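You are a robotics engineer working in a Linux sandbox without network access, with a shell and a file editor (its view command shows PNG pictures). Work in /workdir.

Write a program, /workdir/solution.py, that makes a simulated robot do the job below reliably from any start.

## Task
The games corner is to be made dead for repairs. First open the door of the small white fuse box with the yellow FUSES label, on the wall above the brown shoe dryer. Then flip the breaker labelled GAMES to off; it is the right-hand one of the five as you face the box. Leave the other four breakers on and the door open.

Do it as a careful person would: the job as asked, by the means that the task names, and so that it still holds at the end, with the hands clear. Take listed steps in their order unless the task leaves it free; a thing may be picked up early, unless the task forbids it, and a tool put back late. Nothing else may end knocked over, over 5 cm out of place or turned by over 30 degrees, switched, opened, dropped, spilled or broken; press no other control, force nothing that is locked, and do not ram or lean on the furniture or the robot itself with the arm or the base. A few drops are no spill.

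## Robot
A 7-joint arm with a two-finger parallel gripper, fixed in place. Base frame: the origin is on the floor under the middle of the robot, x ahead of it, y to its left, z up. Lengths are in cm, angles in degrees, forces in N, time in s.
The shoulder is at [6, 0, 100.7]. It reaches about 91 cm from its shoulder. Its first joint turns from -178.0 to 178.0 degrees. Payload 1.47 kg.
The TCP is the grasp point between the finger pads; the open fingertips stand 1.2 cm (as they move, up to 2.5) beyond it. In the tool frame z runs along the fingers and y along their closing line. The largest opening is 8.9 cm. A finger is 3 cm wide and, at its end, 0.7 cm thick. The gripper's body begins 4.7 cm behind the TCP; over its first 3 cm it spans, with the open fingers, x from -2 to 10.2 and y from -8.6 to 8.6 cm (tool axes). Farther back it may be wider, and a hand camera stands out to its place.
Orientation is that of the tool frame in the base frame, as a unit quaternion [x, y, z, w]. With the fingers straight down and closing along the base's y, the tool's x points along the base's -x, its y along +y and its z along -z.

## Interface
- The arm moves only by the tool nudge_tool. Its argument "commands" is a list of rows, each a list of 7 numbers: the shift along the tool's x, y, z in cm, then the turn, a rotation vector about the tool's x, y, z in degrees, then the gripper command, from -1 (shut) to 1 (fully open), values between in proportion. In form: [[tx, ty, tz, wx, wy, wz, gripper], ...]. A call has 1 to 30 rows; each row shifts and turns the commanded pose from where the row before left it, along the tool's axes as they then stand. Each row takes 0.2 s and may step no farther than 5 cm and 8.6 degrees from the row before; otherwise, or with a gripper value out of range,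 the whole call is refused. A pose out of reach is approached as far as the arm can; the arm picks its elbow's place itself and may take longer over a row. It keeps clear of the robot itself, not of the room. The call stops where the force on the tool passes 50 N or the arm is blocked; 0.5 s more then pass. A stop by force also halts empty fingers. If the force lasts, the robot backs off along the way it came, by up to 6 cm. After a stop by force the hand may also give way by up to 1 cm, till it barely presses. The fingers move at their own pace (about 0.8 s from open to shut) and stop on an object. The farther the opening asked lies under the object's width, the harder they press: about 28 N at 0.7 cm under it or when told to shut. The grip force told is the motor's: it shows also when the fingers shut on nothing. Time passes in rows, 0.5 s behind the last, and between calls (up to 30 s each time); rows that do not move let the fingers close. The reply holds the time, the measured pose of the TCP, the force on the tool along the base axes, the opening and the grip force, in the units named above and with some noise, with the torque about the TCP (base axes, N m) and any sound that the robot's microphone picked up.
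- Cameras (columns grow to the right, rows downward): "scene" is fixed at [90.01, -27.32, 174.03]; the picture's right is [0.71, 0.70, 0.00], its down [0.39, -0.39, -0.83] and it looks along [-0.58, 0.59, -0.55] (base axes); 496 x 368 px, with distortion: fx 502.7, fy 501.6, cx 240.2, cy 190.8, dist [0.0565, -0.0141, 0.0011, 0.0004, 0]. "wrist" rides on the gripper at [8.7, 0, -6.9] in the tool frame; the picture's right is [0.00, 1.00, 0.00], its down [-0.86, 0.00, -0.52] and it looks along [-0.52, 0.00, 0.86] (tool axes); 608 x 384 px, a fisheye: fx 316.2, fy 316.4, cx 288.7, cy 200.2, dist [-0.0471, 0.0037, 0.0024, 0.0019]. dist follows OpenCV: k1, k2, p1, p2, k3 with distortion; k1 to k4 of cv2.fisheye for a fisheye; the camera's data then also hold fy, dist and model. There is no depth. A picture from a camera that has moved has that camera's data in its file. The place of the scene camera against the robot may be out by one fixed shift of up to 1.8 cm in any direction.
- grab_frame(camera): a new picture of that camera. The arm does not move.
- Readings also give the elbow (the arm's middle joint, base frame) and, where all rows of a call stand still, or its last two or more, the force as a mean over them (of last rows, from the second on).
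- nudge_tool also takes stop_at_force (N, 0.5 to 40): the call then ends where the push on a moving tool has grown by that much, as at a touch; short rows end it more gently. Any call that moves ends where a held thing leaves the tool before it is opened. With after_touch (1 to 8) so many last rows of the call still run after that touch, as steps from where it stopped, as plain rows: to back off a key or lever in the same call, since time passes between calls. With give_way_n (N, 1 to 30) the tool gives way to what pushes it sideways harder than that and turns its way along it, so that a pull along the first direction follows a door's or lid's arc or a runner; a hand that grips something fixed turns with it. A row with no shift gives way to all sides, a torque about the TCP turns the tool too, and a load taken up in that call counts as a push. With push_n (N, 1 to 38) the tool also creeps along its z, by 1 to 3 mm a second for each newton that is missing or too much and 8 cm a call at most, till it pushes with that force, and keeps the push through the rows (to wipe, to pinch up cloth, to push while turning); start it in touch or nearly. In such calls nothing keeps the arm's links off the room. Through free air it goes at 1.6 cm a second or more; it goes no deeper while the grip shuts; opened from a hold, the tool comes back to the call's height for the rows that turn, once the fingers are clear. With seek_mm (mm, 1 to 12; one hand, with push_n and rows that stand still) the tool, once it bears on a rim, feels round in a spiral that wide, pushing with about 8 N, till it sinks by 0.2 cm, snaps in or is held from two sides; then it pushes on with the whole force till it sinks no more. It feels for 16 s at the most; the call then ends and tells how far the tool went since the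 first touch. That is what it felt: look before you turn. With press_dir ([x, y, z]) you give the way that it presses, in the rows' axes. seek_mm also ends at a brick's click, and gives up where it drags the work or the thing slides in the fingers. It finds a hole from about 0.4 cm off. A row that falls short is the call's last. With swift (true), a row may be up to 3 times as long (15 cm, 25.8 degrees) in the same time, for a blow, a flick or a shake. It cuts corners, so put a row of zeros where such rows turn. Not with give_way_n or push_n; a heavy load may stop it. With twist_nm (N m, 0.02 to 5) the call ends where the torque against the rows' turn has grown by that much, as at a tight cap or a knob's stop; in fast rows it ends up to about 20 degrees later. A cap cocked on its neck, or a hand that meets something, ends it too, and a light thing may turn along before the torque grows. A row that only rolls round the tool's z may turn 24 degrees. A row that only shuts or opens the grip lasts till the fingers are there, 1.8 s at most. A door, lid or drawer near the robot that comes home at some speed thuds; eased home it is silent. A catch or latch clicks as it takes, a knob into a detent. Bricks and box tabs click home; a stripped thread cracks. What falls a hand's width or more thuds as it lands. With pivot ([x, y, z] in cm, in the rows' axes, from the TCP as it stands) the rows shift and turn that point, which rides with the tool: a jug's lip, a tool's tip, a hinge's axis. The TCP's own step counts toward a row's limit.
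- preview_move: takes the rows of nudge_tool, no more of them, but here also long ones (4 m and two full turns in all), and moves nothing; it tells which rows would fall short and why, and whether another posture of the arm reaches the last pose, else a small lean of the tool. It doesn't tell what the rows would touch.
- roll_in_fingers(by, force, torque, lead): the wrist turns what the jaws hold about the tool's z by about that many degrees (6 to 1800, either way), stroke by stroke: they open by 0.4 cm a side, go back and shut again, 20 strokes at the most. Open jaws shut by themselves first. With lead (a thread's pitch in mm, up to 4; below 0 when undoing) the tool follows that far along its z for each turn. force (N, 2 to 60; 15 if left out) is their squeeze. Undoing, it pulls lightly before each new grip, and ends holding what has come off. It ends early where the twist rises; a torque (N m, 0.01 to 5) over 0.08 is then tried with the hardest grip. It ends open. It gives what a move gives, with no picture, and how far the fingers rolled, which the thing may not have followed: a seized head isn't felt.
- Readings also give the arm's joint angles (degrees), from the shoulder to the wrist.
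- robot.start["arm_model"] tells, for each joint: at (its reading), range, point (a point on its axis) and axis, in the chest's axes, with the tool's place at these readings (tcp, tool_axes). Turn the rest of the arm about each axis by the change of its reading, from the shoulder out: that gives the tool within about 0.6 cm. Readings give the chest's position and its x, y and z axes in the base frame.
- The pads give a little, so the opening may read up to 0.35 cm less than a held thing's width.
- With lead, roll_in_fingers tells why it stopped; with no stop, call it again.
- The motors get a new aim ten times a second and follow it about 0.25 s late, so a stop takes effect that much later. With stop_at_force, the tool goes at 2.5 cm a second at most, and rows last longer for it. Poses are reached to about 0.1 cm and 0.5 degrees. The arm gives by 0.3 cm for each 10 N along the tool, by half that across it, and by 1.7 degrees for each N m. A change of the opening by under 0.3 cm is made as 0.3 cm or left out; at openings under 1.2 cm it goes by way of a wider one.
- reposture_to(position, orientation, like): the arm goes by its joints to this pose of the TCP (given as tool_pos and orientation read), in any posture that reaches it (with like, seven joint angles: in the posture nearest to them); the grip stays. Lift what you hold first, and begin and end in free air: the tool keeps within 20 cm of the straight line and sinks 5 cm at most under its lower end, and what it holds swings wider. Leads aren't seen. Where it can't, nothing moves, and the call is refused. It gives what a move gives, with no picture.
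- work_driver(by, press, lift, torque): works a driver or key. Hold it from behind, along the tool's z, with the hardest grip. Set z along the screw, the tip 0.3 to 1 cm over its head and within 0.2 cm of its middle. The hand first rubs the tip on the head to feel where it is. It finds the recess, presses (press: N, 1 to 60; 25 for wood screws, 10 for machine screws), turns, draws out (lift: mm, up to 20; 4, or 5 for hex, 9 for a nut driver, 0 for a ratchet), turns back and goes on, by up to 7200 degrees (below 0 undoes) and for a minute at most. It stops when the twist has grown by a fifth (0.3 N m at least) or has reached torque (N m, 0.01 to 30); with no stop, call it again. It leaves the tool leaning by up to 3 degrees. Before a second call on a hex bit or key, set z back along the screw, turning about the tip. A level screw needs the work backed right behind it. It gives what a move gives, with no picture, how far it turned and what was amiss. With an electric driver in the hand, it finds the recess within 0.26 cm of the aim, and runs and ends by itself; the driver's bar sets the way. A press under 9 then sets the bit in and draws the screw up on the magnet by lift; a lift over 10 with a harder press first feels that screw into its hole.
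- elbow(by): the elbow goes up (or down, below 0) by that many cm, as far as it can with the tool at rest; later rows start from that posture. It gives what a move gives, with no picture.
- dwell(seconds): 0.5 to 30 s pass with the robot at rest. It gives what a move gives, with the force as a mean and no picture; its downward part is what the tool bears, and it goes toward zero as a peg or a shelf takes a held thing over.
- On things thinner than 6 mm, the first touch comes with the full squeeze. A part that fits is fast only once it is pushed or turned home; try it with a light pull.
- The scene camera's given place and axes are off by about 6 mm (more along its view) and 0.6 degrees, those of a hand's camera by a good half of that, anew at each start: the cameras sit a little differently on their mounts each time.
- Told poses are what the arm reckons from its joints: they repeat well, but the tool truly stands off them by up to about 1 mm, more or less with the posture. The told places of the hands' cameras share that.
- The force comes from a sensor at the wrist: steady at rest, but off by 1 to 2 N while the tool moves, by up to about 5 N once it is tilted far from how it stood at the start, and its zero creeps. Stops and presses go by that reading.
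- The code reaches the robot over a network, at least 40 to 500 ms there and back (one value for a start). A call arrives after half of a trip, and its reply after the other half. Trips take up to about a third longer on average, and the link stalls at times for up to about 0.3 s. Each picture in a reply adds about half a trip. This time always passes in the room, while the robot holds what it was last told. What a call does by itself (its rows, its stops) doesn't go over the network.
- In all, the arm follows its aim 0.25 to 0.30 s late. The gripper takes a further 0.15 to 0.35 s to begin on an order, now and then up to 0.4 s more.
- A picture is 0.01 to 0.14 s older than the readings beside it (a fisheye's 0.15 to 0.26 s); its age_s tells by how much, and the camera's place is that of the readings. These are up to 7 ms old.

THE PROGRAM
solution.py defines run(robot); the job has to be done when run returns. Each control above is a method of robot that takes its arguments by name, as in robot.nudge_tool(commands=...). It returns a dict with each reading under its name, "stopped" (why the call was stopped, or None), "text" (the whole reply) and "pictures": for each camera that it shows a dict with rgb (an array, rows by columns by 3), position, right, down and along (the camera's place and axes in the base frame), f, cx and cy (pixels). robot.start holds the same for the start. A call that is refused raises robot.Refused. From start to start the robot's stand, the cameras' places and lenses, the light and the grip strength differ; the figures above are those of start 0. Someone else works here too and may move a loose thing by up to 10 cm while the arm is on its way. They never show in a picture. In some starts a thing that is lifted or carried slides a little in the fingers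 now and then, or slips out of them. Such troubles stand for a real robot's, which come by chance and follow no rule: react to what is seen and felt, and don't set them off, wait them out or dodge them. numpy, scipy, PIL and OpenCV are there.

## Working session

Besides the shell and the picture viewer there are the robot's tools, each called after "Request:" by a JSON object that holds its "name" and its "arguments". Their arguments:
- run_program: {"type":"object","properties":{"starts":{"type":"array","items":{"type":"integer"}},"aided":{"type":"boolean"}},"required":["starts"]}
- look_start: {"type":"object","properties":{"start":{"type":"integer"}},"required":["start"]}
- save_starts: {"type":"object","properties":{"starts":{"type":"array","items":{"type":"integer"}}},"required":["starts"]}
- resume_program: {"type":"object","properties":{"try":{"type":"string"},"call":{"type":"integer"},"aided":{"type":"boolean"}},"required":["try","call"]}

Start 0 reads:
time_s: 0.0
tool_pos: [31.19, 8.89, 122.96]
orientation: [0.001, 1.0, -0.001, 0.0]
ft_force: [0.0, 0.0, 0.0]
wrist_torque: [0.0, 0.0, 0.0]
finger_gap: 8.89
grasp_force: 0.0
joint angles: [58.9, -34.5, -20.5, 100.0, -12.4, 112.3, -142.9]
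elbow: [1.1, -11.7, 127.6]
chest position: [-0.0, -0.01, 100.69]
chest axes: [[1.0, 0.0, 0.0], [0.0, 1.0, 0.0], [0.0, 0.0, 1.0]]
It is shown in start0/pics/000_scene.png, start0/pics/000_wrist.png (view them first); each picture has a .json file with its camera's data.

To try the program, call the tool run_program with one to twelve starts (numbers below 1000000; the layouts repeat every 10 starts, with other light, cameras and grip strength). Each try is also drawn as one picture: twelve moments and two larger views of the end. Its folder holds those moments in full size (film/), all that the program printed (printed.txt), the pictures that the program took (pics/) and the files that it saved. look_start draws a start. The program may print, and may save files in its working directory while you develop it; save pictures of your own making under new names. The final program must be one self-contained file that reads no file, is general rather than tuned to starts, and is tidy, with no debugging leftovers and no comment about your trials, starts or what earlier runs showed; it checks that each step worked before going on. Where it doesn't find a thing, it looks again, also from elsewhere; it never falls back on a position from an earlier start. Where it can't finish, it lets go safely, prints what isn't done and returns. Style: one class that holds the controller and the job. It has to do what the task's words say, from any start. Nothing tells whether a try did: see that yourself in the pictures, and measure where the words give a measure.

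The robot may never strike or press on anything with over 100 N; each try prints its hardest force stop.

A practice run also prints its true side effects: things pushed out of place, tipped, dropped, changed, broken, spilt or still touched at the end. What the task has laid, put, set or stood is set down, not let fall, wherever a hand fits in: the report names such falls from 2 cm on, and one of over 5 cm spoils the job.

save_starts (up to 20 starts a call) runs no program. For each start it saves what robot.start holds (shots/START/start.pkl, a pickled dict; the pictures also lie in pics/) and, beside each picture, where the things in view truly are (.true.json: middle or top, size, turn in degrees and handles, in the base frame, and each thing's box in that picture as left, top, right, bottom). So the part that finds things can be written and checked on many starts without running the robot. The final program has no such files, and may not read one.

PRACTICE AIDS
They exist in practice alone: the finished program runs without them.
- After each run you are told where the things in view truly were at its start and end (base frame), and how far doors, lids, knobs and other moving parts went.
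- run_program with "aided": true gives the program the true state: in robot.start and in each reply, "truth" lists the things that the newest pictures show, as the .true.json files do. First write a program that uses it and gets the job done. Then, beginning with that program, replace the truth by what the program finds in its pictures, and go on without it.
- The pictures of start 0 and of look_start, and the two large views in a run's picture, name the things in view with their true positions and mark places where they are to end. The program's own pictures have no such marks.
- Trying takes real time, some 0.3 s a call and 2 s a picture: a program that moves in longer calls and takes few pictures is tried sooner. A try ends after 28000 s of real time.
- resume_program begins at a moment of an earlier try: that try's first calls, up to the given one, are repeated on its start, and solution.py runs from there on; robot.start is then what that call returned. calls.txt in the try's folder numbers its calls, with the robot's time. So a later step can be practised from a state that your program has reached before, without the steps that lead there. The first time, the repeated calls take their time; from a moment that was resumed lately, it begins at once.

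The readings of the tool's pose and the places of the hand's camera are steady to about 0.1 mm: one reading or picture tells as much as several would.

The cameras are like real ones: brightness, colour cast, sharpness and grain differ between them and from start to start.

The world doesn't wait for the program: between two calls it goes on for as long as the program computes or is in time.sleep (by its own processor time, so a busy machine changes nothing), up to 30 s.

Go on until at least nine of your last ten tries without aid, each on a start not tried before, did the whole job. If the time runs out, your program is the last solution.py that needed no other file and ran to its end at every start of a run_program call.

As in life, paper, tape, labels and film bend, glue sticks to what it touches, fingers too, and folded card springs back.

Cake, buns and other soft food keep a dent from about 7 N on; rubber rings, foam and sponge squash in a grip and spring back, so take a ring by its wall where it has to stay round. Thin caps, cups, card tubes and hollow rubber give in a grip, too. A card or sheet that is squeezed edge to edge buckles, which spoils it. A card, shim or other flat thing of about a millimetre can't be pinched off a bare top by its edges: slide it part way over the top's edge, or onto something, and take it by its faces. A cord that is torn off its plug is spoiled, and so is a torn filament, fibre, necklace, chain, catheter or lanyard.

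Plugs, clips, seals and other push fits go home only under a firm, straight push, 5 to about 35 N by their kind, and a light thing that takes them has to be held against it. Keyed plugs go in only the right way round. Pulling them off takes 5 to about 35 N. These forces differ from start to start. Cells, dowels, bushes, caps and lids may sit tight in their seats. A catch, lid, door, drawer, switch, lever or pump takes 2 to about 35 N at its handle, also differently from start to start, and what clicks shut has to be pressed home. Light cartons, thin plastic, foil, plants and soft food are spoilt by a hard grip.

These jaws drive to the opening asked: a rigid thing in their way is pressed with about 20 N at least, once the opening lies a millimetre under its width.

```bash
cd /workdir; ls -laR . | head -50; cat start0/pics/*.json
```

```text
.:
total 16
drwxr-xr-x  4 agent agent 4096 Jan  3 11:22 .
drwxr-xr-x 22 root  root  4096 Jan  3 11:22 ..
drwxr-xr-x  2 agent agent 4096 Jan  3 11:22 pics
drwxr-xr-x  3 agent agent 4096 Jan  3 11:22 start0

./pics:
total 8
drwxr-xr-x 2 agent agent 4096 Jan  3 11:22 .
drwxr-xr-x 4 agent agent 4096 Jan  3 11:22 ..

./start0:
total 12
drwxr-xr-x 3 agent agent 4096 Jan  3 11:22 .
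drwxr-xr-x 4 agent agent 4096 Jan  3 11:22 ..
drwxr-xr-x 2 agent agent 4096 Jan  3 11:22 pics

./start0/pics:
total 556
drwxr-xr-x 2 agent agent   4096 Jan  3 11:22 .
drwxr-xr-x 3 agent agent   4096 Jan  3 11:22 ..
-rw-r--r-- 1 agent agent    274 Jan  1  1970 000_scene.json
-rw-r--r-- 1 agent agent 223183 Jan  1  1970 000_scene.png
-rw-r--r-- 1 agent agent    268 Jan  1  1970 000_wrist.json
-rw-r--r-- 1 agent agent 325482 Jan  1  1970 000_wrist.png
{"position": [90.01, -27.32, 174.03], "right": [0.7132, 0.7009, 0.0], "down": [0.3881, -0.3949, -0.8327], "along": [-0.5837, 0.5939, -0.5537], "f": 502.7, "cx": 240.2, "cy": 190.8, "fy": 501.6, "dist": [0.0565, -0.0141, 0.0011, 0.0004, 0], "model": "radial", "age_s": 0.089}{"position": [22.53, 8.89, 129.82], "right": [0.0013, 1.0, -0.0028], "down": [0.8555, 0.0004, 0.5179], "along": [0.5179, -0.003, -0.8555], "f": 316.2, "cx": 288.7, "cy": 200.2, "fy": 316.4, "dist": [-0.0471, 0.0037, 0.0024, 0.0019], "model": "fisheye", "age_s": 0.225}
```

View /workdir/start0/pics/000_scene.png

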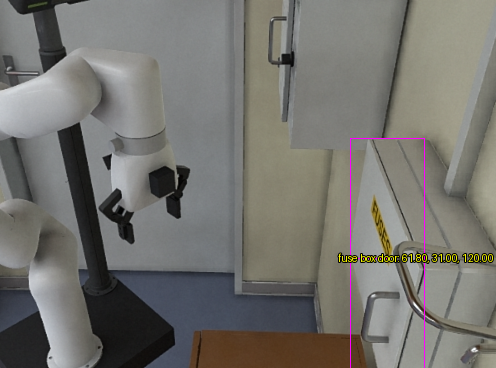

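View /workdir/start0/pics/000_wrist.png

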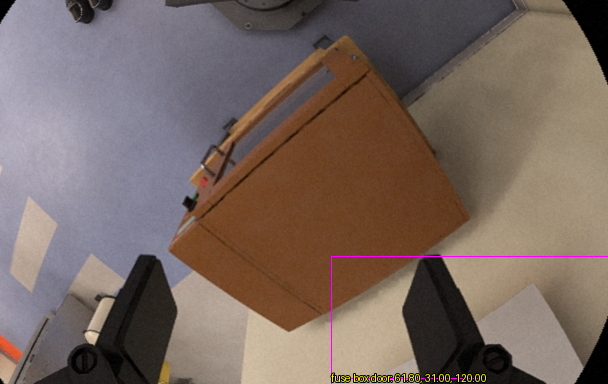

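Request:
{"name": "save_starts", "arguments": {"starts": [0,1,2,3,4,5,6,7,8,9,10,11,12,13,14,15,16,17,18,19]}}

```text
shots/0: start.pkl, pics/000_scene.true.json, pics/000_wrist.true.json
shots/1: start.pkl, pics/000_scene.true.json, pics/000_wrist.true.json
shots/2: start.pkl, pics/000_scene.true.json, pics/000_wrist.true.json
shots/3: start.pkl, pics/000_scene.true.json, pics/000_wrist.true.json
shots/4: start.pkl, pics/000_scene.true.json, pics/000_wrist.true.json
shots/5: start.pkl, pics/000_scene.true.json, pics/000_wrist.true.json
shots/6: start.pkl, pics/000_scene.true.json, pics/000_wrist.true.json
shots/7: start.pkl, pics/000_scene.true.json, pics/000_wrist.true.json
shots/8: start.pkl, pics/000_scene.true.json, pics/000_wrist.true.json
shots/9: start.pkl, pics/000_scene.true.json, pics/000_wrist.true.json
shots/10: start.pkl, pics/000_scene.true.json, pics/000_wrist.true.json
shots/11: start.pkl, pics/000_scene.true.json, pics/000_wrist.true.json
shots/12: start.pkl, pics/000_scene.true.json, pics/000_wrist.true.json
shots/13: start.pkl, pics/000_scene.true.json, pics/000_wrist.true.json
shots/14: start.pkl, pics/000_scene.true.json, pics/000_wrist.true.json
shots/15: start.pkl, pics/000_scene.true.json, pics/000_wrist.true.json
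shots/16: start.pkl, pics/000_scene.true.json, pics/000_wrist.true.json
shots/17: start.pkl, pics/000_scene.true.json, pics/000_wrist.true.json
shots/18: start.pkl, pics/000_scene.true.json, pics/000_wrist.true.json
shots/19: start.pkl, pics/000_scene.true.json, pics/000_wrist.true.json
```

Request:
{"name": "look_start", "arguments": {"start": 1}}

```text
time_s: 0.0
tool_pos: [32.0, 0.48, 137.41]
orientation: [-0.002, 1.0, 0.0, -0.001]
ft_force: [0.0, 0.0, 0.0]
wrist_torque: [0.0, 0.0, 0.0]
finger_gap: 8.89
grasp_force: 0.0
joint angles: [81.7, -8.0, -60.9, 39.8, -11.9, 143.6, -169.0]
elbow: [10.29, -2.23, 130.12]
chest position: [0.0, 0.01, 100.71]
chest axes: [[1.0, -0.0003, 0.0], [0.0003, 1.0, 0.0], [0.0, 0.0, 1.0]]
pictures: runs/002_start1/pics/000_scene.png, runs/002_start1/pics/000_wrist.png
```

```bash
cd /workdir; ls shots/0 shots/0/pics; for i in 0 1 2 3; do cat shots/$i/pics/*.true.json; echo; done; python3 -c "
import pickle
d=pickle.load(open('shots/0/start.pkl','rb'))
for k,v in d.items():
    if k=='pictures':
        for c,p in v.items(): print(c,{a:(b if a!='rgb' else b.shape) for a,b in p.items()})
    else: print(k,repr(v))
"; nproc; free -g; python3 -c "import cv2,scipy,numpy,sys;print(cv2.__version__,scipy.__version__,numpy.__version__,sys.version)"; pip list 2>/dev/null
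```

```text
shots/0:
pics
start.pkl

shots/0/pics:
000_scene.json
000_scene.png
000_scene.true.json
000_wrist.json
000_wrist.png
000_wrist.true.json
{"time_s": 0.0, "things": [{"name": "fuse box door", "centre": [61.8, 31.0, 120.0], "handles": [[67.6, 19.2, 120.0]], "moves": "turns", "axis": [0.0, 0.0, -1.0], "pivot": [49.8, 43.6, 120.0], "now": 0.0, "shut_open": [0.0, 120.0], "box": [350, 138, 424, 384]}]}{"time_s": 0.0, "things": [{"name": "fuse box door", "centre": [61.8, 31.0, 120.0], "handles": [[67.6, 19.2, 120.0]], "moves": "turns", "axis": [0.0, 0.0, -1.0], "pivot": [49.8, 43.6, 120.0], "now": 0.0, "shut_open": [0.0, 120.0], "box": [331, 256, 629, 509]}]}
{"time_s": 0.0, "things": [{"name": "fuse box door", "centre": [60.4, 36.1, 120.0], "handles": [[66.1, 24.1, 120.0]], "moves": "turns", "axis": [0.0, 0.0, -1.0], "pivot": [48.6, 48.8, 120.0], "now": 0.0, "shut_open": [0.0, 120.0], "box": [107, 153, 137, 319]}]}{"time_s": 0.0, "things": [{"name": "fuse box door", "centre": [60.4, 36.1, 120.0], "handles": [[66.1, 24.1, 120.0]], "moves": "turns", "axis": [0.0, 0.0, -1.0], "pivot": [48.6, 48.8, 120.0], "now": 0.0, "shut_open": [0.0, 120.0], "box": [421, 207, 631, 410]}]}
{"time_s": 0.0, "things": [{"name": "fuse box door", "centre": [59.3, 32.5, 120.0], "handles": [[65.0, 20.5, 120.0]], "moves": "turns", "axis": [0.0, 0.0, -1.0], "pivot": [47.5, 45.2, 120.0], "now": 0.0, "shut_open": [0.0, 120.0], "box": [299, 148, 365, 316]}]}{"time_s": 0.0, "things": [{"name": "fuse box door", "centre": [59.3, 32.5, 120.0], "handles": [[65.0, 20.5, 120.0]], "moves": "turns", "axis": [0.0, 0.0, -1.0], "pivot": [47.5, 45.2, 120.0], "now": 0.0, "shut_open": [0.0, 120.0], "box": [357, 207, 612, 414]}]}
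{"time_s": 0.0, "things": [{"name": "fuse box door", "centre": [61.4, 30.0, 120.0], "handles": [[67.1, 18.1, 120.0]], "moves": "turns", "axis": [0.0, 0.0, -1.0], "pivot": [49.5, 42.7, 120.0], "now": 0.0, "shut_open": [0.0, 120.0], "box": [102, 137, 163, 298]}]}{"time_s": 0.0, "things": [{"name": "fuse box door", "centre": [61.4, 30.0, 120.0], "handles": [[67.1, 18.1, 120.0]], "moves": "turns", "axis": [0.0, 0.0, -1.0], "pivot": [49.5, 42.7, 120.0], "now": 0.0, "shut_open": [0.0, 120.0], "box": [438, 217, 631, 416]}]}
stopped None
text 'time_s: 0.0\ntool_pos: [31.19, 8.89, 122.96]\norientation: [0.001, 1.0, -0.001, 0.0]\nft_force: [0.0, 0.0, 0.0]\nwrist_torque: [0.0, 0.0, 0.0]\nfinger_gap: 8.89\ngrasp_force: 0.0\njoint angles: [58.9, -34.5, -20.5, 100.0, -12.4, 112.3, -142.9]\nelbow: [1.1, -11.7, 127.6]\nchest position: [-0.0, -0.01, 100.69]\nchest axes: [[1.0, 0.0, 0.0], [0.0, 1.0, 0.0], [0.0, 0.0, 1.0]]'
time_s 0.0
tool_pos [31.19, 8.89, 122.96]
orientation [0.001, 1.0, -0.001, 0.0]
ft_force [0.0, 0.0, 0.0]
wrist_torque [0.0, 0.0, 0.0]
finger_gap 8.89
grasp_force 0.0
joint angles [58.9, -34.5, -20.5, 100.0, -12.4, 112.3, -142.9]
elbow [1.1, -11.7, 127.6]
chest position [-0.0, -0.01, 100.69]
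chest axes [[1.0, 0.0, 0.0], [0.0, 1.0, 0.0], [0.0, 0.0, 1.0]]
scene {'position': array([ 90.01, -27.32, 174.03]), 'right': array([0.7132, 0.7009, 0.    ]), 'down': array([ 0.3881, -0.3949, -0.8327]), 'along': array([-0.5837,  0.5939, -0.5537]), 'f': 502.7, 'cx': 240.2, 'cy': 190.8, 'fy': 501.6, 'dist': array([ 0.0565, -0.0141,  0.0011,  0.0004,  0.    ]), 'model': 'radial', 'age_s': 0.089, 'rgb': (368, 496, 3)}
wrist {'position': array([ 22.53,   8.89, 129.82]), 'right': array([ 0.0013,  1.    , -0.0028]), 'down': array([8.555e-01, 4.000e-04, 5.179e-01]), 'along': array([ 0.5179, -0.003 , -0.8555]), 'f': 316.2, 'cx': 288.7, 'cy': 200.2, 'fy': 316.4, 'dist': array([-0.0471,  0.0037,  0.0024,  0.0019]), 'model': 'fisheye', 'age_s': 0.225, 'rgb': (384, 608, 3)}
arm_model {'at': [58.9, -34.47, -20.51, 99.95, -12.44, 112.35, -142.92], 'range': [[-175.0, 175.0], [-116.0, 118.0], [-175.0, 175.0], [-3.0, 181.0], [-175.0, 175.0], [-95.0, 178.0], [-175.0, 175.0]], 'point': [[6.0, 0.0, 0.0], [6.0, 0.0, 0.0], [-2.56, -14.2, 24.16], [1.1, -11.68, 26.94], [25.12, 4.34, 46.94], [25.12, 4.34, 46.94], [31.19, 8.9, 37.24]], 'axis': [[0.0, 0.0, 1.0], [-0.8563, 0.5165, 0.0], [-0.2923, -0.4846, 0.8245], [-0.6528, 0.7311, 0.1983], [0.7389, 0.5567, 0.3796], [-0.6015, 0.7989, -0.001], [0.0001, -0.0012, -1.0]], 'slides': [False, False, False, False, False, False, False], 'tcp': [31.19, 8.88, 22.26], 'tool_axes': [[-1.0, 0.0018, -0.0001], [0.0018, 1.0, -0.0012], [0.0001, -0.0012, -1.0]]}
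2
               total        used        free      shared  buff/cache   available
Mem:               3           0           3           0           0           3
Swap:              0           0           0
4.12.0 1.16.1 2.3.5 3.13.15 (main, Aug  5 2026, 12:25:43) [GCC 15.3.0]
```

```bash
cd /workdir; mkdir -p my; python3 -c "
import pickle,numpy as np,cv2
for cam in ['scene','wrist']:
  for h in (0,1):
    ims=[]
    for i in range(10*h,10*h+10):
        d=pickle.load(open(f'shots/{i}/start.pkl','rb'))
        im=np.ascontiguousarray(d['pictures'][cam]['rgb'][...,::-1])
        print(i,cam,im.shape)
        im=cv2.resize(im,(496,368) if cam=='scene' else (496,313))
        cv2.putText(im,str(i),(5,25),0,1,(0,0,255),2)
        ims.append(im)
    ims+= [ims[0]*0]*2
    cv2.imwrite(f'my/{cam}{h}.png',np.vstack([np.hstack(ims[k:k+4]) for k in (0,4,8)]))
"
```

```text
0 scene (368, 496, 3)
1 scene (368, 496, 3)
2 scene (368, 496, 3)
3 scene (368, 496, 3)
4 scene (368, 496, 3)
5 scene (368, 496, 3)
6 scene (368, 496, 3)
7 scene (368, 496, 3)
8 scene (368, 496, 3)
9 scene (368, 496, 3)
10 scene (368, 496, 3)
11 scene (368, 496, 3)
12 scene (368, 496, 3)
13 scene (368, 496, 3)
14 scene (368, 496, 3)
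15 scene (368, 496, 3)
16 scene (368, 496, 3)
17 scene (368, 496, 3)
18 scene (368, 496, 3)
19 scene (368, 496, 3)
0 wrist (384, 608, 3)
1 wrist (384, 608, 3)
2 wrist (384, 608, 3)
3 wrist (384, 608, 3)
4 wrist (384, 608, 3)
5 wrist (384, 608, 3)
6 wrist (384, 608, 3)
7 wrist (384, 608, 3)
8 wrist (384, 608, 3)
9 wrist (384, 608, 3)
10 wrist (384, 608, 3)
11 wrist (384, 608, 3)
12 wrist (384, 608, 3)
13 wrist (384, 608, 3)
14 wrist (384, 608, 3)
15 wrist (384, 608, 3)
16 wrist (384, 608, 3)
17 wrist (384, 608, 3)
18 wrist (384, 608, 3)
19 wrist (384, 608, 3)
```

View /workdir/my/scene0.png

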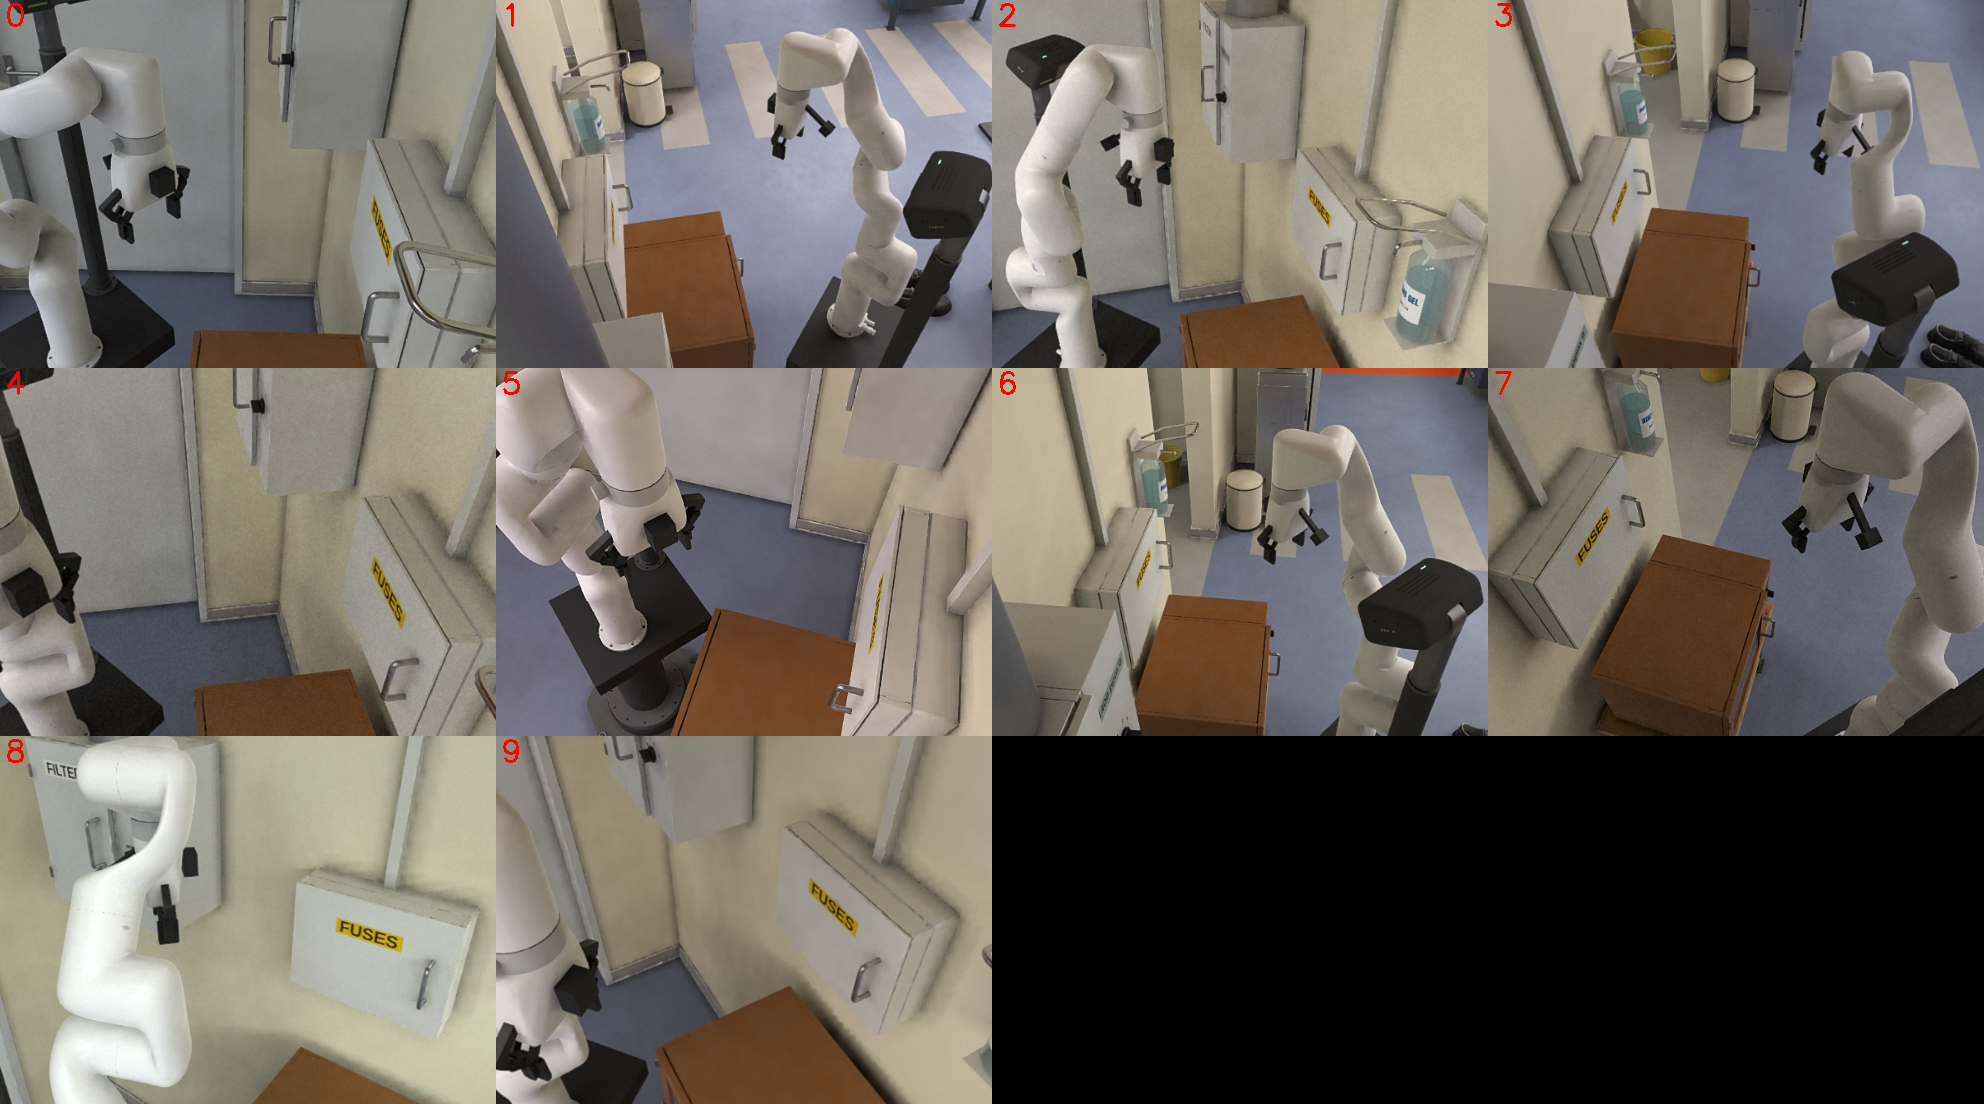

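View /workdir/my/wrist0.png

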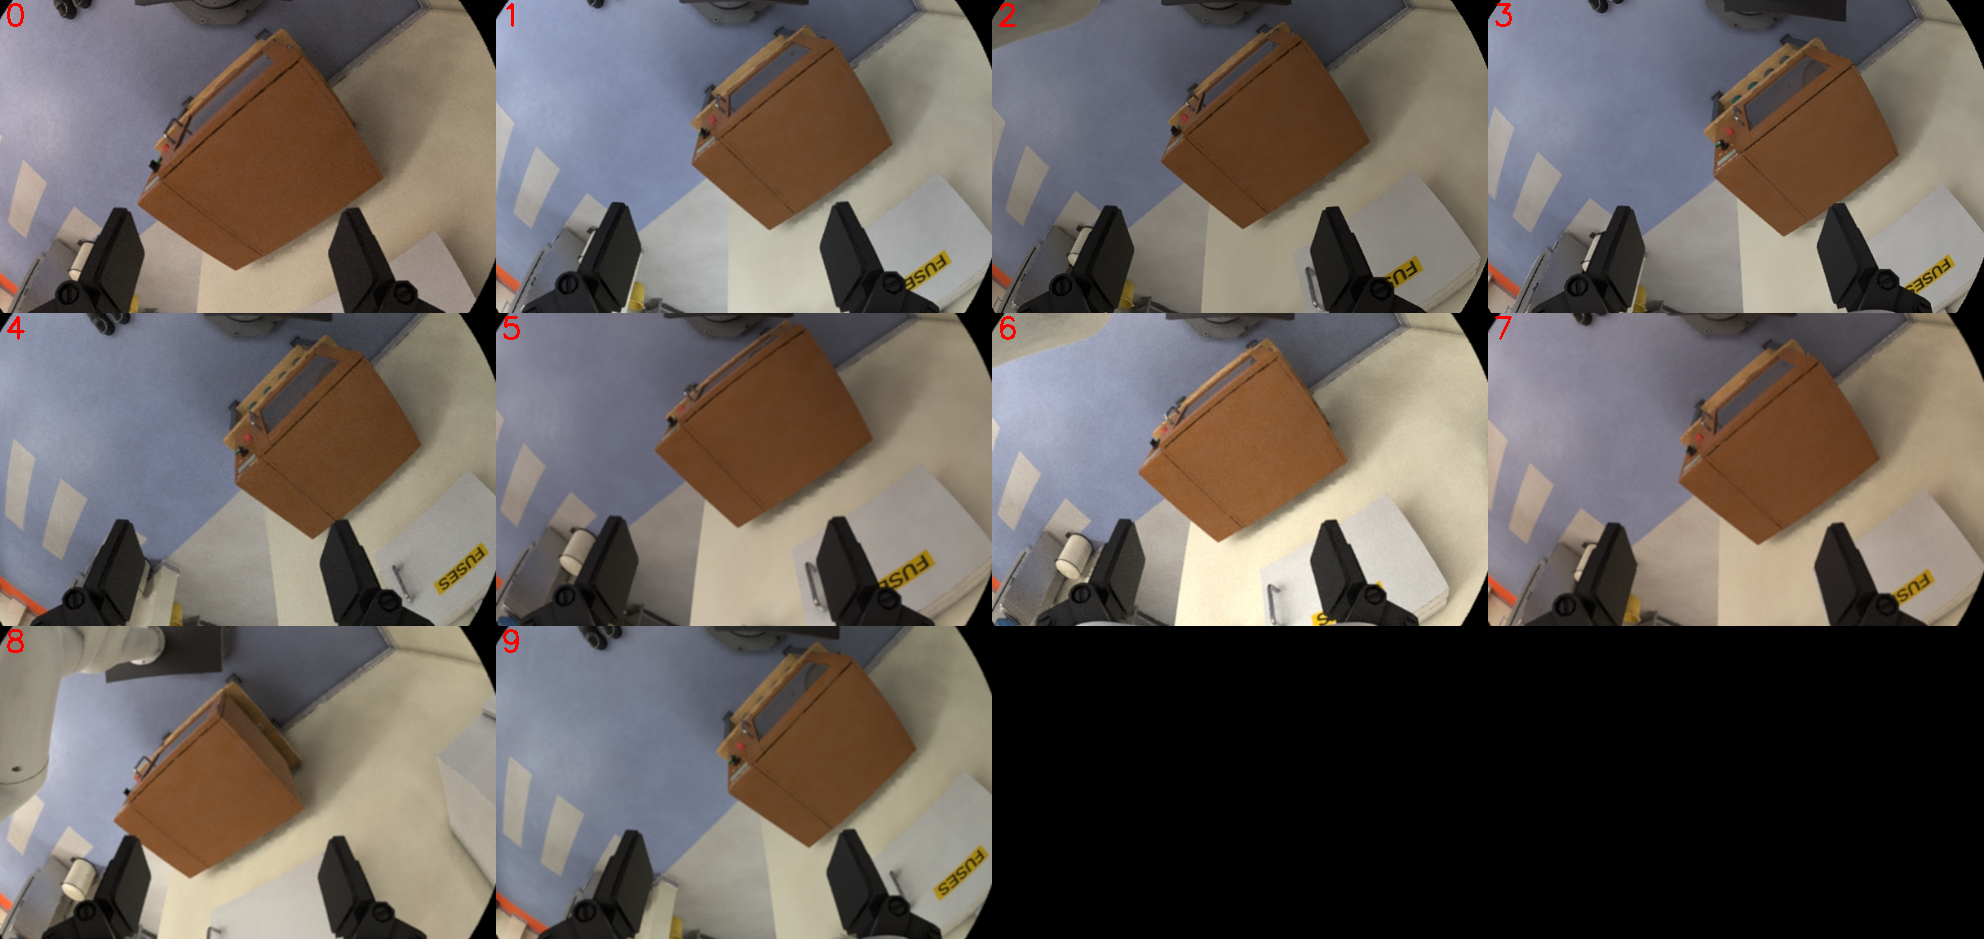

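```bash
cd /workdir; python3 -c "
import pickle,numpy as np,json
for i in range(20):
    d=pickle.load(open(f'shots/{i}/start.pkl','rb'))
    t=json.load(open(f'shots/{i}/pics/000_scene.true.json'))['things']
    t=t or json.load(open(f'shots/{i}/pics/000_wrist.true.json'))['things']
    s=d['pictures']['scene']
    print(i,d['tool_pos'],d['joint angles'],s['position'],s['f'],d['pictures']['wrist']['f'])
    for a in t: 
        v=np.array(a['centre'])-a['pivot']
        print('    ',a['name'],a['centre'],a['handles'],a['pivot'],a['axis'],a['shut_open'],np.degrees(np.arctan2(v[1],v[0])).round(1))
"
```

```text
0 [31.19, 8.89, 122.96] [58.9, -34.5, -20.5, 100.0, -12.4, 112.3, -142.9] [ 90.01 -27.32 174.03] 502.7 316.2
     fuse box door [61.8, 31.0, 120.0] [[67.6, 19.2, 120.0]] [49.8, 43.6, 120.0] [0.0, 0.0, -1.0] [0.0, 120.0] -46.4
1 [32.0, 0.48, 137.41] [81.7, -8.0, -60.9, 39.8, -11.9, 143.6, -169.0] [ -6.19  87.92 219.32] 502.7 316.2
     fuse box door [60.4, 36.1, 120.0] [[66.1, 24.1, 120.0]] [48.6, 48.8, 120.0] [0.0, 0.0, -1.0] [0.0, 120.0] -47.1
2 [31.72, 4.37, 137.44] [111.8, -14.4, -63.3, 37.9, -23.8, 146.5, -151.0] [ 88.57 -64.63 191.13] 502.7 316.2
     fuse box door [59.3, 32.5, 120.0] [[65.0, 20.5, 120.0]] [47.5, 45.2, 120.0] [0.0, 0.0, -1.0] [0.0, 120.0] -47.1
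3 [29.23, -13.01, 137.48] [-12.1, -1.4, -16.1, 38.2, -0.7, 143.0, 151.2] [-22.46  63.82 221.76] 502.7 316.2
     fuse box door [61.4, 30.0, 120.0] [[67.1, 18.1, 120.0]] [49.5, 42.7, 120.0] [0.0, 0.0, -1.0] [0.0, 120.0] -46.9
4 [31.63, -5.12, 137.47] [-29.8, -2.9, 16.1, 40.2, 1.5, 142.4, 167.6] [ 77.16 -19.27 185.33] 502.7 316.2
     fuse box door [57.0, 41.1, 120.0] [[64.0, 29.9, 120.0]] [43.7, 52.3, 120.0] [0.0, 0.0, -1.0] [0.0, 120.0] -40.1
5 [31.69, 4.92, 137.46] [82.4, -5.9, -57.7, 39.7, -8.5, 143.1, -161.9] [ 72.3   -7.04 197.53] 502.7 316.2
     fuse box door [54.0, 30.8, 120.0] [[59.1, 18.7, 120.0]] [42.7, 44.1, 120.0] [0.0, 0.0, -1.0] [0.0, 120.0] -49.6
6 [31.79, 3.88, 137.47] [110.3, -14.2, -63.3, 37.9, -23.5, 146.5, -152.2] [-26.83  74.17 209.87] 502.7 316.2
     fuse box door [60.8, 24.2, 120.0] [[65.9, 12.1, 120.0]] [49.5, 37.4, 120.0] [0.0, 0.0, -1.0] [0.0, 120.0] -49.4
7 [31.96, 2.17, 137.51] [88.3, -8.7, -62.0, 39.5, -13.0, 143.8, -163.9] [ -4.43  41.57 199.89] 459.5 316.2
     fuse box door [61.3, 35.8, 120.0] [[67.3, 24.0, 120.0]] [49.3, 48.3, 120.0] [0.0, 0.0, -1.0] [0.0, 120.0] -46.2
8 [19.56, 25.32, 137.36] [60.9, 6.8, 1.3, 26.7, -0.3, 146.5, -118.1] [ 16.03 -45.44 176.09] 491.3 316.2
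     fuse box door [60.5, 31.2, 120.0] [[65.9, 19.1, 120.0]] [48.9, 44.1, 120.0] [0.0, 0.0, -1.0] [0.0, 120.0] -48.0
9 [30.97, -8.2, 137.46] [-35.6, -2.5, 15.5, 39.7, 1.2, 142.6, 160.9] [ 60.55 -31.16 187.38] 502.7 316.2
     fuse box door [53.3, 36.6, 120.0] [[60.7, 25.7, 120.0]] [39.7, 47.4, 120.0] [0.0, 0.0, -1.0] [0.0, 120.0] -38.5
10 [28.31, 15.0, 137.45] [39.2, -0.6, -5.1, 37.4, -0.1, 143.1, -146.0] [ -7.51  61.06 185.28] 502.7 316.2
     fuse box door [61.8, 31.0, 120.0] [[67.6, 19.2, 120.0]] [49.8, 43.6, 120.0] [0.0, 0.0, -1.0] [0.0, 120.0] -46.4
11 [28.71, 14.17, 137.48] [32.4, -0.8, -0.4, 37.6, 0.0, 143.1, -148.1] [ 73.58 -15.99 193.99] 502.7 316.2
     fuse box door [60.4, 36.1, 120.0] [[66.1, 24.2, 120.0]] [48.6, 48.8, 120.0] [0.0, 0.0, -1.0] [0.0, 120.0] -47.1
12 [31.84, 3.47, 137.49] [77.3, -5.9, -56.1, 39.9, -8.2, 143.0, -165.2] [ 77.48 -35.01 174.42] 502.7 316.2
     fuse box door [59.3, 32.5, 120.0] [[65.0, 20.5, 120.0]] [47.5, 45.2, 120.0] [0.0, 0.0, -1.0] [0.0, 120.0] -47.1
13 [29.05, -13.5, 137.41] [-38.8, -1.1, 7.9, 38.1, 0.4, 143.1, 149.6] [  7.36  53.46 200.17] 502.7 316.2
     fuse box door [61.4, 30.0, 120.0] [[67.1, 18.1, 120.0]] [49.5, 42.7, 120.0] [0.0, 0.0, -1.0] [0.0, 120.0] -46.9
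14 [28.95, 13.74, 137.47] [31.4, -1.0, -0.4, 37.9, -0.1, 143.0, -149.1] [ 80.89  10.98 198.7 ] 502.7 316.2
     fuse box door [56.9, 41.1, 120.0] [[64.0, 29.9, 120.0]] [43.7, 52.3, 120.0] [0.0, 0.0, -1.0] [0.0, 120.0] -40.3
15 [31.45, -5.97, 137.48] [-34.4, -3.0, 18.6, 40.2, 1.7, 142.4, 165.5] [ 57.41 -36.12 185.89] 502.7 316.2
     fuse box door [54.0, 30.8, 120.0] [[59.1, 18.7, 120.0]] [42.7, 44.1, 120.0] [0.0, 0.0, -1.0] [0.0, 120.0] -49.6
16 [31.67, -4.82, 137.45] [-38.7, -3.1, 24.5, 40.2, 2.2, 142.6, 167.6] [ 85.17 -20.94 187.82] 502.7 316.2
     fuse box door [60.8, 24.3, 120.0] [[65.9, 12.1, 120.0]] [49.5, 37.5, 120.0] [0.0, 0.0, -1.0] [0.0, 120.0] -49.4
17 [29.95, -11.32, 137.46] [-35.1, -1.7, 9.0, 38.8, 0.6, 142.8, 154.4] [-11.37  66.54 180.42] 502.7 316.2
     fuse box door [61.3, 35.8, 120.0] [[67.3, 24.0, 120.0]] [49.3, 48.3, 120.0] [0.0, 0.0, -1.0] [0.0, 120.0] -46.2
18 [29.08, 13.26, 137.49] [35.8, -1.1, -5.6, 38.0, -0.2, 143.1, -149.9] [ 11.5  -33.45 188.99] 502.7 316.2
     fuse box door [60.5, 31.2, 120.0] [[65.9, 19.1, 120.0]] [48.9, 44.1, 120.0] [0.0, 0.0, -1.0] [0.0, 120.0] -48.0
19 [18.86, 25.87, 137.35] [56.9, 8.8, 11.1, 23.4, -3.2, 147.9, -114.8] [ 83.15  -0.35 191.93] 502.7 316.2
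     fuse box door [53.3, 36.6, 120.0] [[60.7, 25.7, 120.0]] [39.7, 47.4, 120.0] [0.0, 0.0, -1.0] [0.0, 120.0] -38.5
     fresh air fan dial [4.8, 60.0, 135.0] [[4.2, 59.3, 135.0]] [5.5, 60.9, 135.0] [0.63, 0.77, 0.0] [-75.0, 75.0] -127.9
```

```bash
cd /workdir; cat > kin.py <<'E'
import pickle,numpy as np
from scipy.spatial.transform import Rotation as Rot
from scipy.optimize import least_squares
d=pickle.load(open('/workdir/shots/0/start.pkl','rb'))
M=d['arm_model']; CH=np.array([0,0,100.7])
P0=np.array(M['point']);A0=np.array(M['axis']);A0/=np.linalg.norm(A0,axis=1)[:,None];Q0=np.array(M['at']);RG=np.array(M['range'])
def fk(q,full=False):
    R=np.eye(3);t=np.zeros(3);pts=[];ax=[]
    for i in range(7):
        pts.append(R@P0[i]+t+CH);ax.append(R@A0[i])
        r=Rot.from_rotvec(A0[i]*np.radians(q[i]-Q0[i])).as_matrix()
        t=R@(P0[i]-r@P0[i])+t;R=R@r
    p=R@np.array(M['tcp'])+t+CH;T=R@np.array(M['tool_axes']).T
    return (p,T,np.array(pts),np.array(ax)) if full else (p,T)
def frame(yaw,pitch=0,roll=0):
    y,p=np.radians([yaw,pitch])
    z=np.array([np.cos(y)*np.cos(p),np.sin(y)*np.cos(p),-np.sin(p)])
    yy=np.array([np.sin(y),-np.cos(y),0]);x=np.cross(yy,z)
    return np.c_[x,yy,z]@Rot.from_rotvec([0,0,np.radians(roll)]).as_matrix()
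def ik(p,T,q0,w=0.003):
    def f(q):
        a,B=fk(q)
        return np.r_[a-p,Rot.from_matrix(T.T@B).as_rotvec()*30,w*(q-q0)]
    s=least_squares(f,np.clip(q0,RG[:,0]+2,RG[:,1]-2),bounds=(RG[:,0]+1,RG[:,1]-1))
    return s.x,np.linalg.norm(s.fun[:6])
if __name__=='__main__':
    np.set_printoptions(precision=1,suppress=True,linewidth=150)
    print(fk(np.zeros(7),True))
    for i in (1,8):
        e=pickle.load(open(f'/workdir/shots/{i}/start.pkl','rb'));print(fk(e['joint angles'])[0],e['tool_pos'])
    rng=np.random.default_rng(0)
    for p,T in [((35,5,120),frame(40,0)),((67.6,19.2,120),frame(44,0))]:
        print(p)
        for k in range(14):
            q0=rng.uniform(RG[:,0],RG[:,1])*.6
            q,e=ik(np.array(p),T,q0)
            if e<.3:print(q,fk(q,True)[2][3],fk(q,True)[2][4])
E
python3 kin.py
```

```text
(array([ -4.1,  -0. , 188.9]), array([[-1.,  0., -0.],
       [-0., -1., -0.],
       [-0., -0.,  1.]]), array([[  6. ,   0. , 100.7],
       [  6. ,   0. , 100.7],
       [  6. ,  -0. , 130. ],
       [ 11.2,   0. , 130. ],
       [  3.5,  -0. , 164.3],
       [  3.5,  -0. , 164.3],
       [ -4.1,  -0. , 174. ]]), array([[ 0.,  0.,  1.],
       [-0.,  1.,  0.],
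       [ 0.,  0.,  1.],
       [-0.,  1.,  0.],
       [ 0., -0.,  1.],
       [-0.,  1.,  0.],
       [-0., -0.,  1.]]))
[ 32.    0.6 137.4] [32.0, 0.48, 137.41]
[ 19.6  25.3 137.3] [19.56, 25.32, 137.36]
(35, 5, 120)
[ 26.8 -94.4 -28.2 173.2  30.1  19.3 -57.3] [-19.3 -15.6 103.1] [ 12.   -6.  115.9]
[  44.6 -108.8  -51.3  171.5  -47.4   24.1   -6. ] [-11.6 -23.1  94.4] [ 15.6 -10.3 112.5]
[-11.6 -79.2 -11.1 167.5  78.   54.1 -88.1] [-21.5   4.6 111.2] [ 11.2  -5.  119.8]
[ 34.  -99.8 -39.9 174.4  -5.4  17.  -34. ] [-16.6 -19.3  99.7] [ 13.4  -7.6 113.7]
[  34.1  117.  -128.9  171.  -129.2  147.5   -3.7] [31.1 12.1 90.3] [ 15.8 -10.5 112.4]
[  69.7  -94.7  -21.1  151.8  122.5  -35.3 -152.2] [ -2.5 -28.4 103.2] [ 13.8  -8.1 126.7]
[ -7.5 -40.5 -31.8 156.  -98.5 -65.2  58.7] [ -9.8  -0.7 125.9] [ 20.3 -15.8 116.1]
[  39.5 -104.1  -47.7  173.1  -31.4   19.6  -16.9] [-14.1 -21.6  97. ] [ 14.7  -9.2 112.7]
[-11.  -39.2 -29.2 156.1 -97.4 -67.6  58.3] [ -9.2   0.4 126.3] [ 20.3 -15.8 116. ]
[ 54.9 -86.2 -29.9 146.4 153.3 -25.2 174. ] [ -8.5 -25.2 107.2] [ 16.6 -11.5 127.6]
(67.6, 19.2, 120)
[  47.9    0.4  -38.7  111.6  118.4   40.4 -125.1] [ 11.3   1.  130. ] [ 45.5   6.5 124.4]
[ -36.6    0.5   46.2  111.5  118.2   40.  -125.4] [ 11.4   0.7 130. ] [ 45.6   6.5 124.4]
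[121.7 -55.6 -79.8  92.8 157.   -7.9 148.4] [ 22.8 -17.4 118. ] [ 52.6  -0.8 126.5]
[ -33.4    0.4   42.9  111.5  118.2   40.  -125.4] [ 11.4   0.7 130. ] [ 45.5   6.5 124.4]
[119.4 -46.8 -97.8 113.2 -56.8 -21.3   5.6] [ 21.2 -16.5 120.2] [ 50.4   1.5 112.4]
[  20.3    0.3  -11.   111.6  118.3   40.3 -125.2] [ 11.3   0.9 130. ] [ 45.5   6.5 124.4]
[ -70.    28.8   96.4  107.5  111.3   15.7 -141.6] [ 15.6 -11.  126.7] [ 46.6   5.4 126. ]
[-46.1  28.4  55.1 105.9 -68.7 -38.   35.3] [ 20.6  -9.  125.1] [ 52.9  -1.1 113.8]
[ 35.4  27.2 -48.8  99.6 -55.4 -67.3  61.2] [ 21.7   6.3 125.2] [ 54.5  -2.7 116.3]
[ -54.6    0.8   64.3  111.5  118.1   39.7 -125.6] [ 11.4   0.6 130. ] [ 45.6   6.5 124.4]
[-16.6  20.   17.1 103.2 -65.2 -50.2  46.1] [ 20.6  -2.8 126.5] [ 53.7  -1.9 114.7]
```

```bash
cd /workdir; cat > t1.py <<'E'
from kin import *
np.set_printoptions(precision=1,suppress=True,linewidth=170)
def arc(piv,ang,th,pitch,off=0):
    a=np.radians(ang-th); r=np.array([np.cos(a),np.sin(a),0]); n=np.array([-np.sin(a),np.cos(a),0])
    return np.array(piv)+29.9*r-3.9*n, frame(ang+90-th+off,pitch)
for piv,ang in [((49.5,37.4,120),-49.4),((43.7,52.3,120),-40.1)]:
  for pitch,off in [(20,0),(25,15)]:
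    print(piv,pitch,off)
    q,e=ik(np.array([32,15,140.]),frame(32,0),np.array([32,-30,0,100,0,10,0.]));print('look',q,e,fk(q,True)[2][3])
    for th in range(0,111,10):
        p,T=arc(piv,ang,th,pitch,off)
        for k in range(1):q,e=ik(p,T,q)
        P=fk(q,True)[2]
        print(th,q,round(e,2),P[3],P[4])
E
python3 t1.py
```

```text
(49.5, 37.4, 120) 20 0
look [ 32.6 -69.6  -1.7 144.2  -0.1  15.5  -1.5] 0.0015906046699384411 [-15.5 -13.9 115.8]
0 [ 29.1  -6.  -23.2 111.6  75.4  32.4 -88.7] 0.01 [  8.5  -1.  130.3] [ 43.4   2.8 128.3]
10 [ 26.8 -17.6 -15.8 124.   72.1  16.9 -82.6] 0.0 [  3.   -3.1 130.2] [ 37.3   4.2 127.5]
20 [ 17.1 -27.6  -2.5 135.6  66.1   5.5 -69.1] 0.0 [ -2.5  -2.8 129.1] [ 31.3   6.2 125.9]
30 [ -3.6 -40.1  17.9 145.8  59.3   4.8 -48.6] 0.0 [ -8.9   2.6 126.3] [ 25.6   8.3 123.7]
40 [-20.3 -59.6  32.6 152.9  53.1  14.7 -26.7] 0.0 [-14.6  10.6 119.3] [ 20.4  10.6 122.1]
50 [-28.2 -81.   38.6 155.5  45.4  30.4  -6.9] 0.0 [-17.4  16.2 109.3] [ 15.5  13.6 121.3]
60 [-31.5 -97.   40.5 152.8  36.9  47.5   8.9] 0.0 [-17.4  18.3 101.1] [ 11.2  17.9 121.4]
70 [ -34.1 -105.7   41.1  145.3   29.5   63.7   20.8] 0.0 [-16.3  19.3  96.6] [  7.8  23.5 121.8]
80 [ -37.9 -108.5   41.5  134.1   23.6   78.6   29.9] 0.0 [-14.8  20.6  95.1] [  5.4  30.  122.2]
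90 [ -43.2 -107.1   41.8  119.9   19.1   93.    37.3] 0.0 [-12.8  22.5  95.8] [  4.3  37.1 122.8]
100 [ -50.4 -102.9   42.3  102.8   15.5  107.7   43.6] 0.0 [-10.   24.9  97.9] [  4.5  44.4 123.3]
110 [-60.  -96.1  43.1  81.3  13.  123.7  49.1] 0.0 [ -5.7  27.4 101.4] [  6.   51.8 123.8]
(49.5, 37.4, 120) 25 15
look [ 32.6 -69.6  -1.7 144.2  -0.1  15.5  -1.5] 0.0015906046699384411 [-15.5 -13.9 115.8]
0 [ 13.2   1.5 -16.4 100.7  68.3  56.9 -88.4] 0.01 [ 12.   -0.1 129.9] [ 47.   -2.1 130.2]
10 [ 12.2 -12.4 -12.3 116.1  65.5  43.5 -83.9] 0.0 [  5.   -1.4 130.4] [ 40.1  -1.3 129.7]
20 [  8.2 -25.6  -5.2 129.4  62.3  31.7 -75.4] 0.0 [ -1.8  -1.6 129.4] [ 33.2   0.5 128.7]
30 [  0.5 -38.8   5.  140.8  58.2  24.4 -62.1] 0.0 [ -8.3   0.3 126.8] [ 26.7   3.  127.2]
40 [-10.  -54.   16.8 149.6  53.4  24.7 -44.6] 0.0 [-14.2   5.1 122. ] [ 20.7   6.  125.5]
50 [-18.8 -72.2  26.1 154.7  47.8  32.9 -25.4] 0.0 [-18.3  10.7 114.1] [ 15.3   9.3 124.2]
60 [-24.  -89.3  31.6 154.7  41.3  46.   -7.4] 0.0 [-19.6  14.4 105.5] [ 10.5  13.4 123.6]
70 [ -27.2 -100.8   35.   149.5   34.9   60.2    7.5] 0.0 [-18.9  16.2  99.4] [  6.4  18.7 123.6]
80 [ -30.8 -106.    37.2  139.9   29.7   73.9   19.5] 0.0 [-17.6  17.7  96.7] [  3.3  24.9 123.9]
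90 [ -35.7 -106.3   38.7  127.    25.5   87.1   29.4] 0.0 [-15.8  19.8  96.4] [  1.4  32.  124.4]
100 [ -42.3 -103.2   40.   111.    22.2  100.3   38.1] 0.0 [-13.5  22.3  97.9] [  0.7  39.6 125. ]
110 [-50.9 -97.3  41.4  91.4  20.  114.6  46.1] 0.0 [ -9.9  25.1 100.9] [  1.4  47.3 125.7]
(43.7, 52.3, 120) 20 0
look [ 32.6 -69.6  -1.7 144.2  -0.1  15.5  -1.5] 0.0015906046699384411 [-15.5 -13.9 115.8]
0 [ 28.1   1.2  -3.5 105.   77.   24.4 -85. ] 0.01 [ 11.3   2.5 129.9] [ 43.2  17.  127.8]
10 [ 29.   -9.1   0.4 117.   77.   10.2 -80.4] 0.0 [  6.5   0.3 130.5] [ 37.   17.5 127.2]
20 [ 19.5 -18.7  14.  128.8  69.   -1.3 -63.9] 0.0 [  1.3  -0.3 130.1] [ 30.7  18.2 125.3]
30 [ -6.9 -35.3  38.5 138.9  60.9   1.9 -39. ] 0.0 [ -7.1   4.9 127. ] [ 24.9  18.8 122.9]
40 [-19.5 -59.   47.8 145.1  54.7  15.2 -16. ] 0.0 [-14.7  11.4 118.8] [ 19.3  19.8 121.6]
50 [-23.6 -79.8  49.3 146.2  46.1  32.1   3.8] 0.0 [-18.3  14.9 109.3] [ 14.   21.9 121.3]
60 [-25.4 -93.3  48.7 141.9  37.3  49.4  18.9] 0.0 [-18.9  16.2 102.5] [  8.9  25.6 121.7]
70 [-27.9 -99.8  47.9 132.7  29.8  65.9  30.3] 0.0 [-18.2  17.2  99.2] [  4.6  30.7 122.3]
80 [ -32.2 -100.9   47.4  119.6   23.9   81.8   39.3] 0.0 [-16.9  18.9  98.6] [  1.1  36.9 122.9]
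90 [-38.6 -98.2  47.4 102.6  19.5  97.9  46.7] 0.0 [-14.7  21.4 100. ] [ -1.2  43.8 123.5]
100 [-48.  -92.3  48.1  80.5  16.7 115.3  53.5] 0.0 [-10.8  24.5 103. ] [ -2.3  51.2 124.2]
110 [-64.8 -80.   51.   42.2  16.4 139.4  62.2] 0.01 [ -2.3  27.3 109.1] [ -2.2  58.6 125.1]
(43.7, 52.3, 120) 25 15
look [ 32.6 -69.6  -1.7 144.2  -0.1  15.5  -1.5] 0.0015906046699384411 [-15.5 -13.9 115.8]
0 [ 17.9   6.1  -1.   96.   67.1  47.1 -83.3] 0.0 [ 14.    2.5 129.3] [ 47.6  12.7 129.6]
10 [ 18.3  -7.    1.3 111.8  67.4  34.7 -79.6] 0.0 [  7.5   0.6 130.4] [ 40.6  12.4 129.2]
20 [ 16.5 -19.2   7.  124.9  65.2  22.9 -70.8] 0.0 [  1.3  -0.7 130.1] [ 33.6  13.  128.2]
30 [  8.8 -31.7  18.1 136.1  60.   15.6 -54.8] 0.0 [ -5.3  -0.1 128.3] [ 26.8  14.1 126.5]
40 [ -3.2 -47.9  31.2 144.3  54.5  17.9 -34.6] 0.0 [-12.6   3.7 123.7] [ 20.5  15.6 124.8]
50 [-11.4 -67.1  39.3 148.   48.4  28.5 -14. ] 0.0 [-18.3   8.3 115.8] [ 14.7  17.6 123.7]
60 [-15.4 -83.4  43.  146.4  41.3  43.    4.3] 0.0 [-20.7  11.1 107.9] [  9.2  20.8 123.6]
70 [-18.4 -93.3  44.7 139.4  34.5  58.2  19. ] 0.0 [-20.8  12.8 102.7] [  4.2  25.4 123.9]
80 [-22.5 -97.2  45.8 128.   28.9  73.1  30.8] 0.0 [-19.8  14.8 100.7] [  0.1  31.2 124.5]
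90 [-28.5 -96.5  46.7 112.7  24.7  88.   40.7] 0.0 [-18.1  17.5 101. ] [ -3.1  38.  125.2]
100 [-37.  -92.3  48.   93.2  21.8 103.6  49.6] 0.0 [-15.2  20.8 103. ] [ -5.1  45.4 126. ]
110 [-49.6 -84.4  50.2  65.7  20.7 122.1  58.9] 0.0 [ -9.6  24.6 106.9] [ -5.7  53.2 126.9]
```

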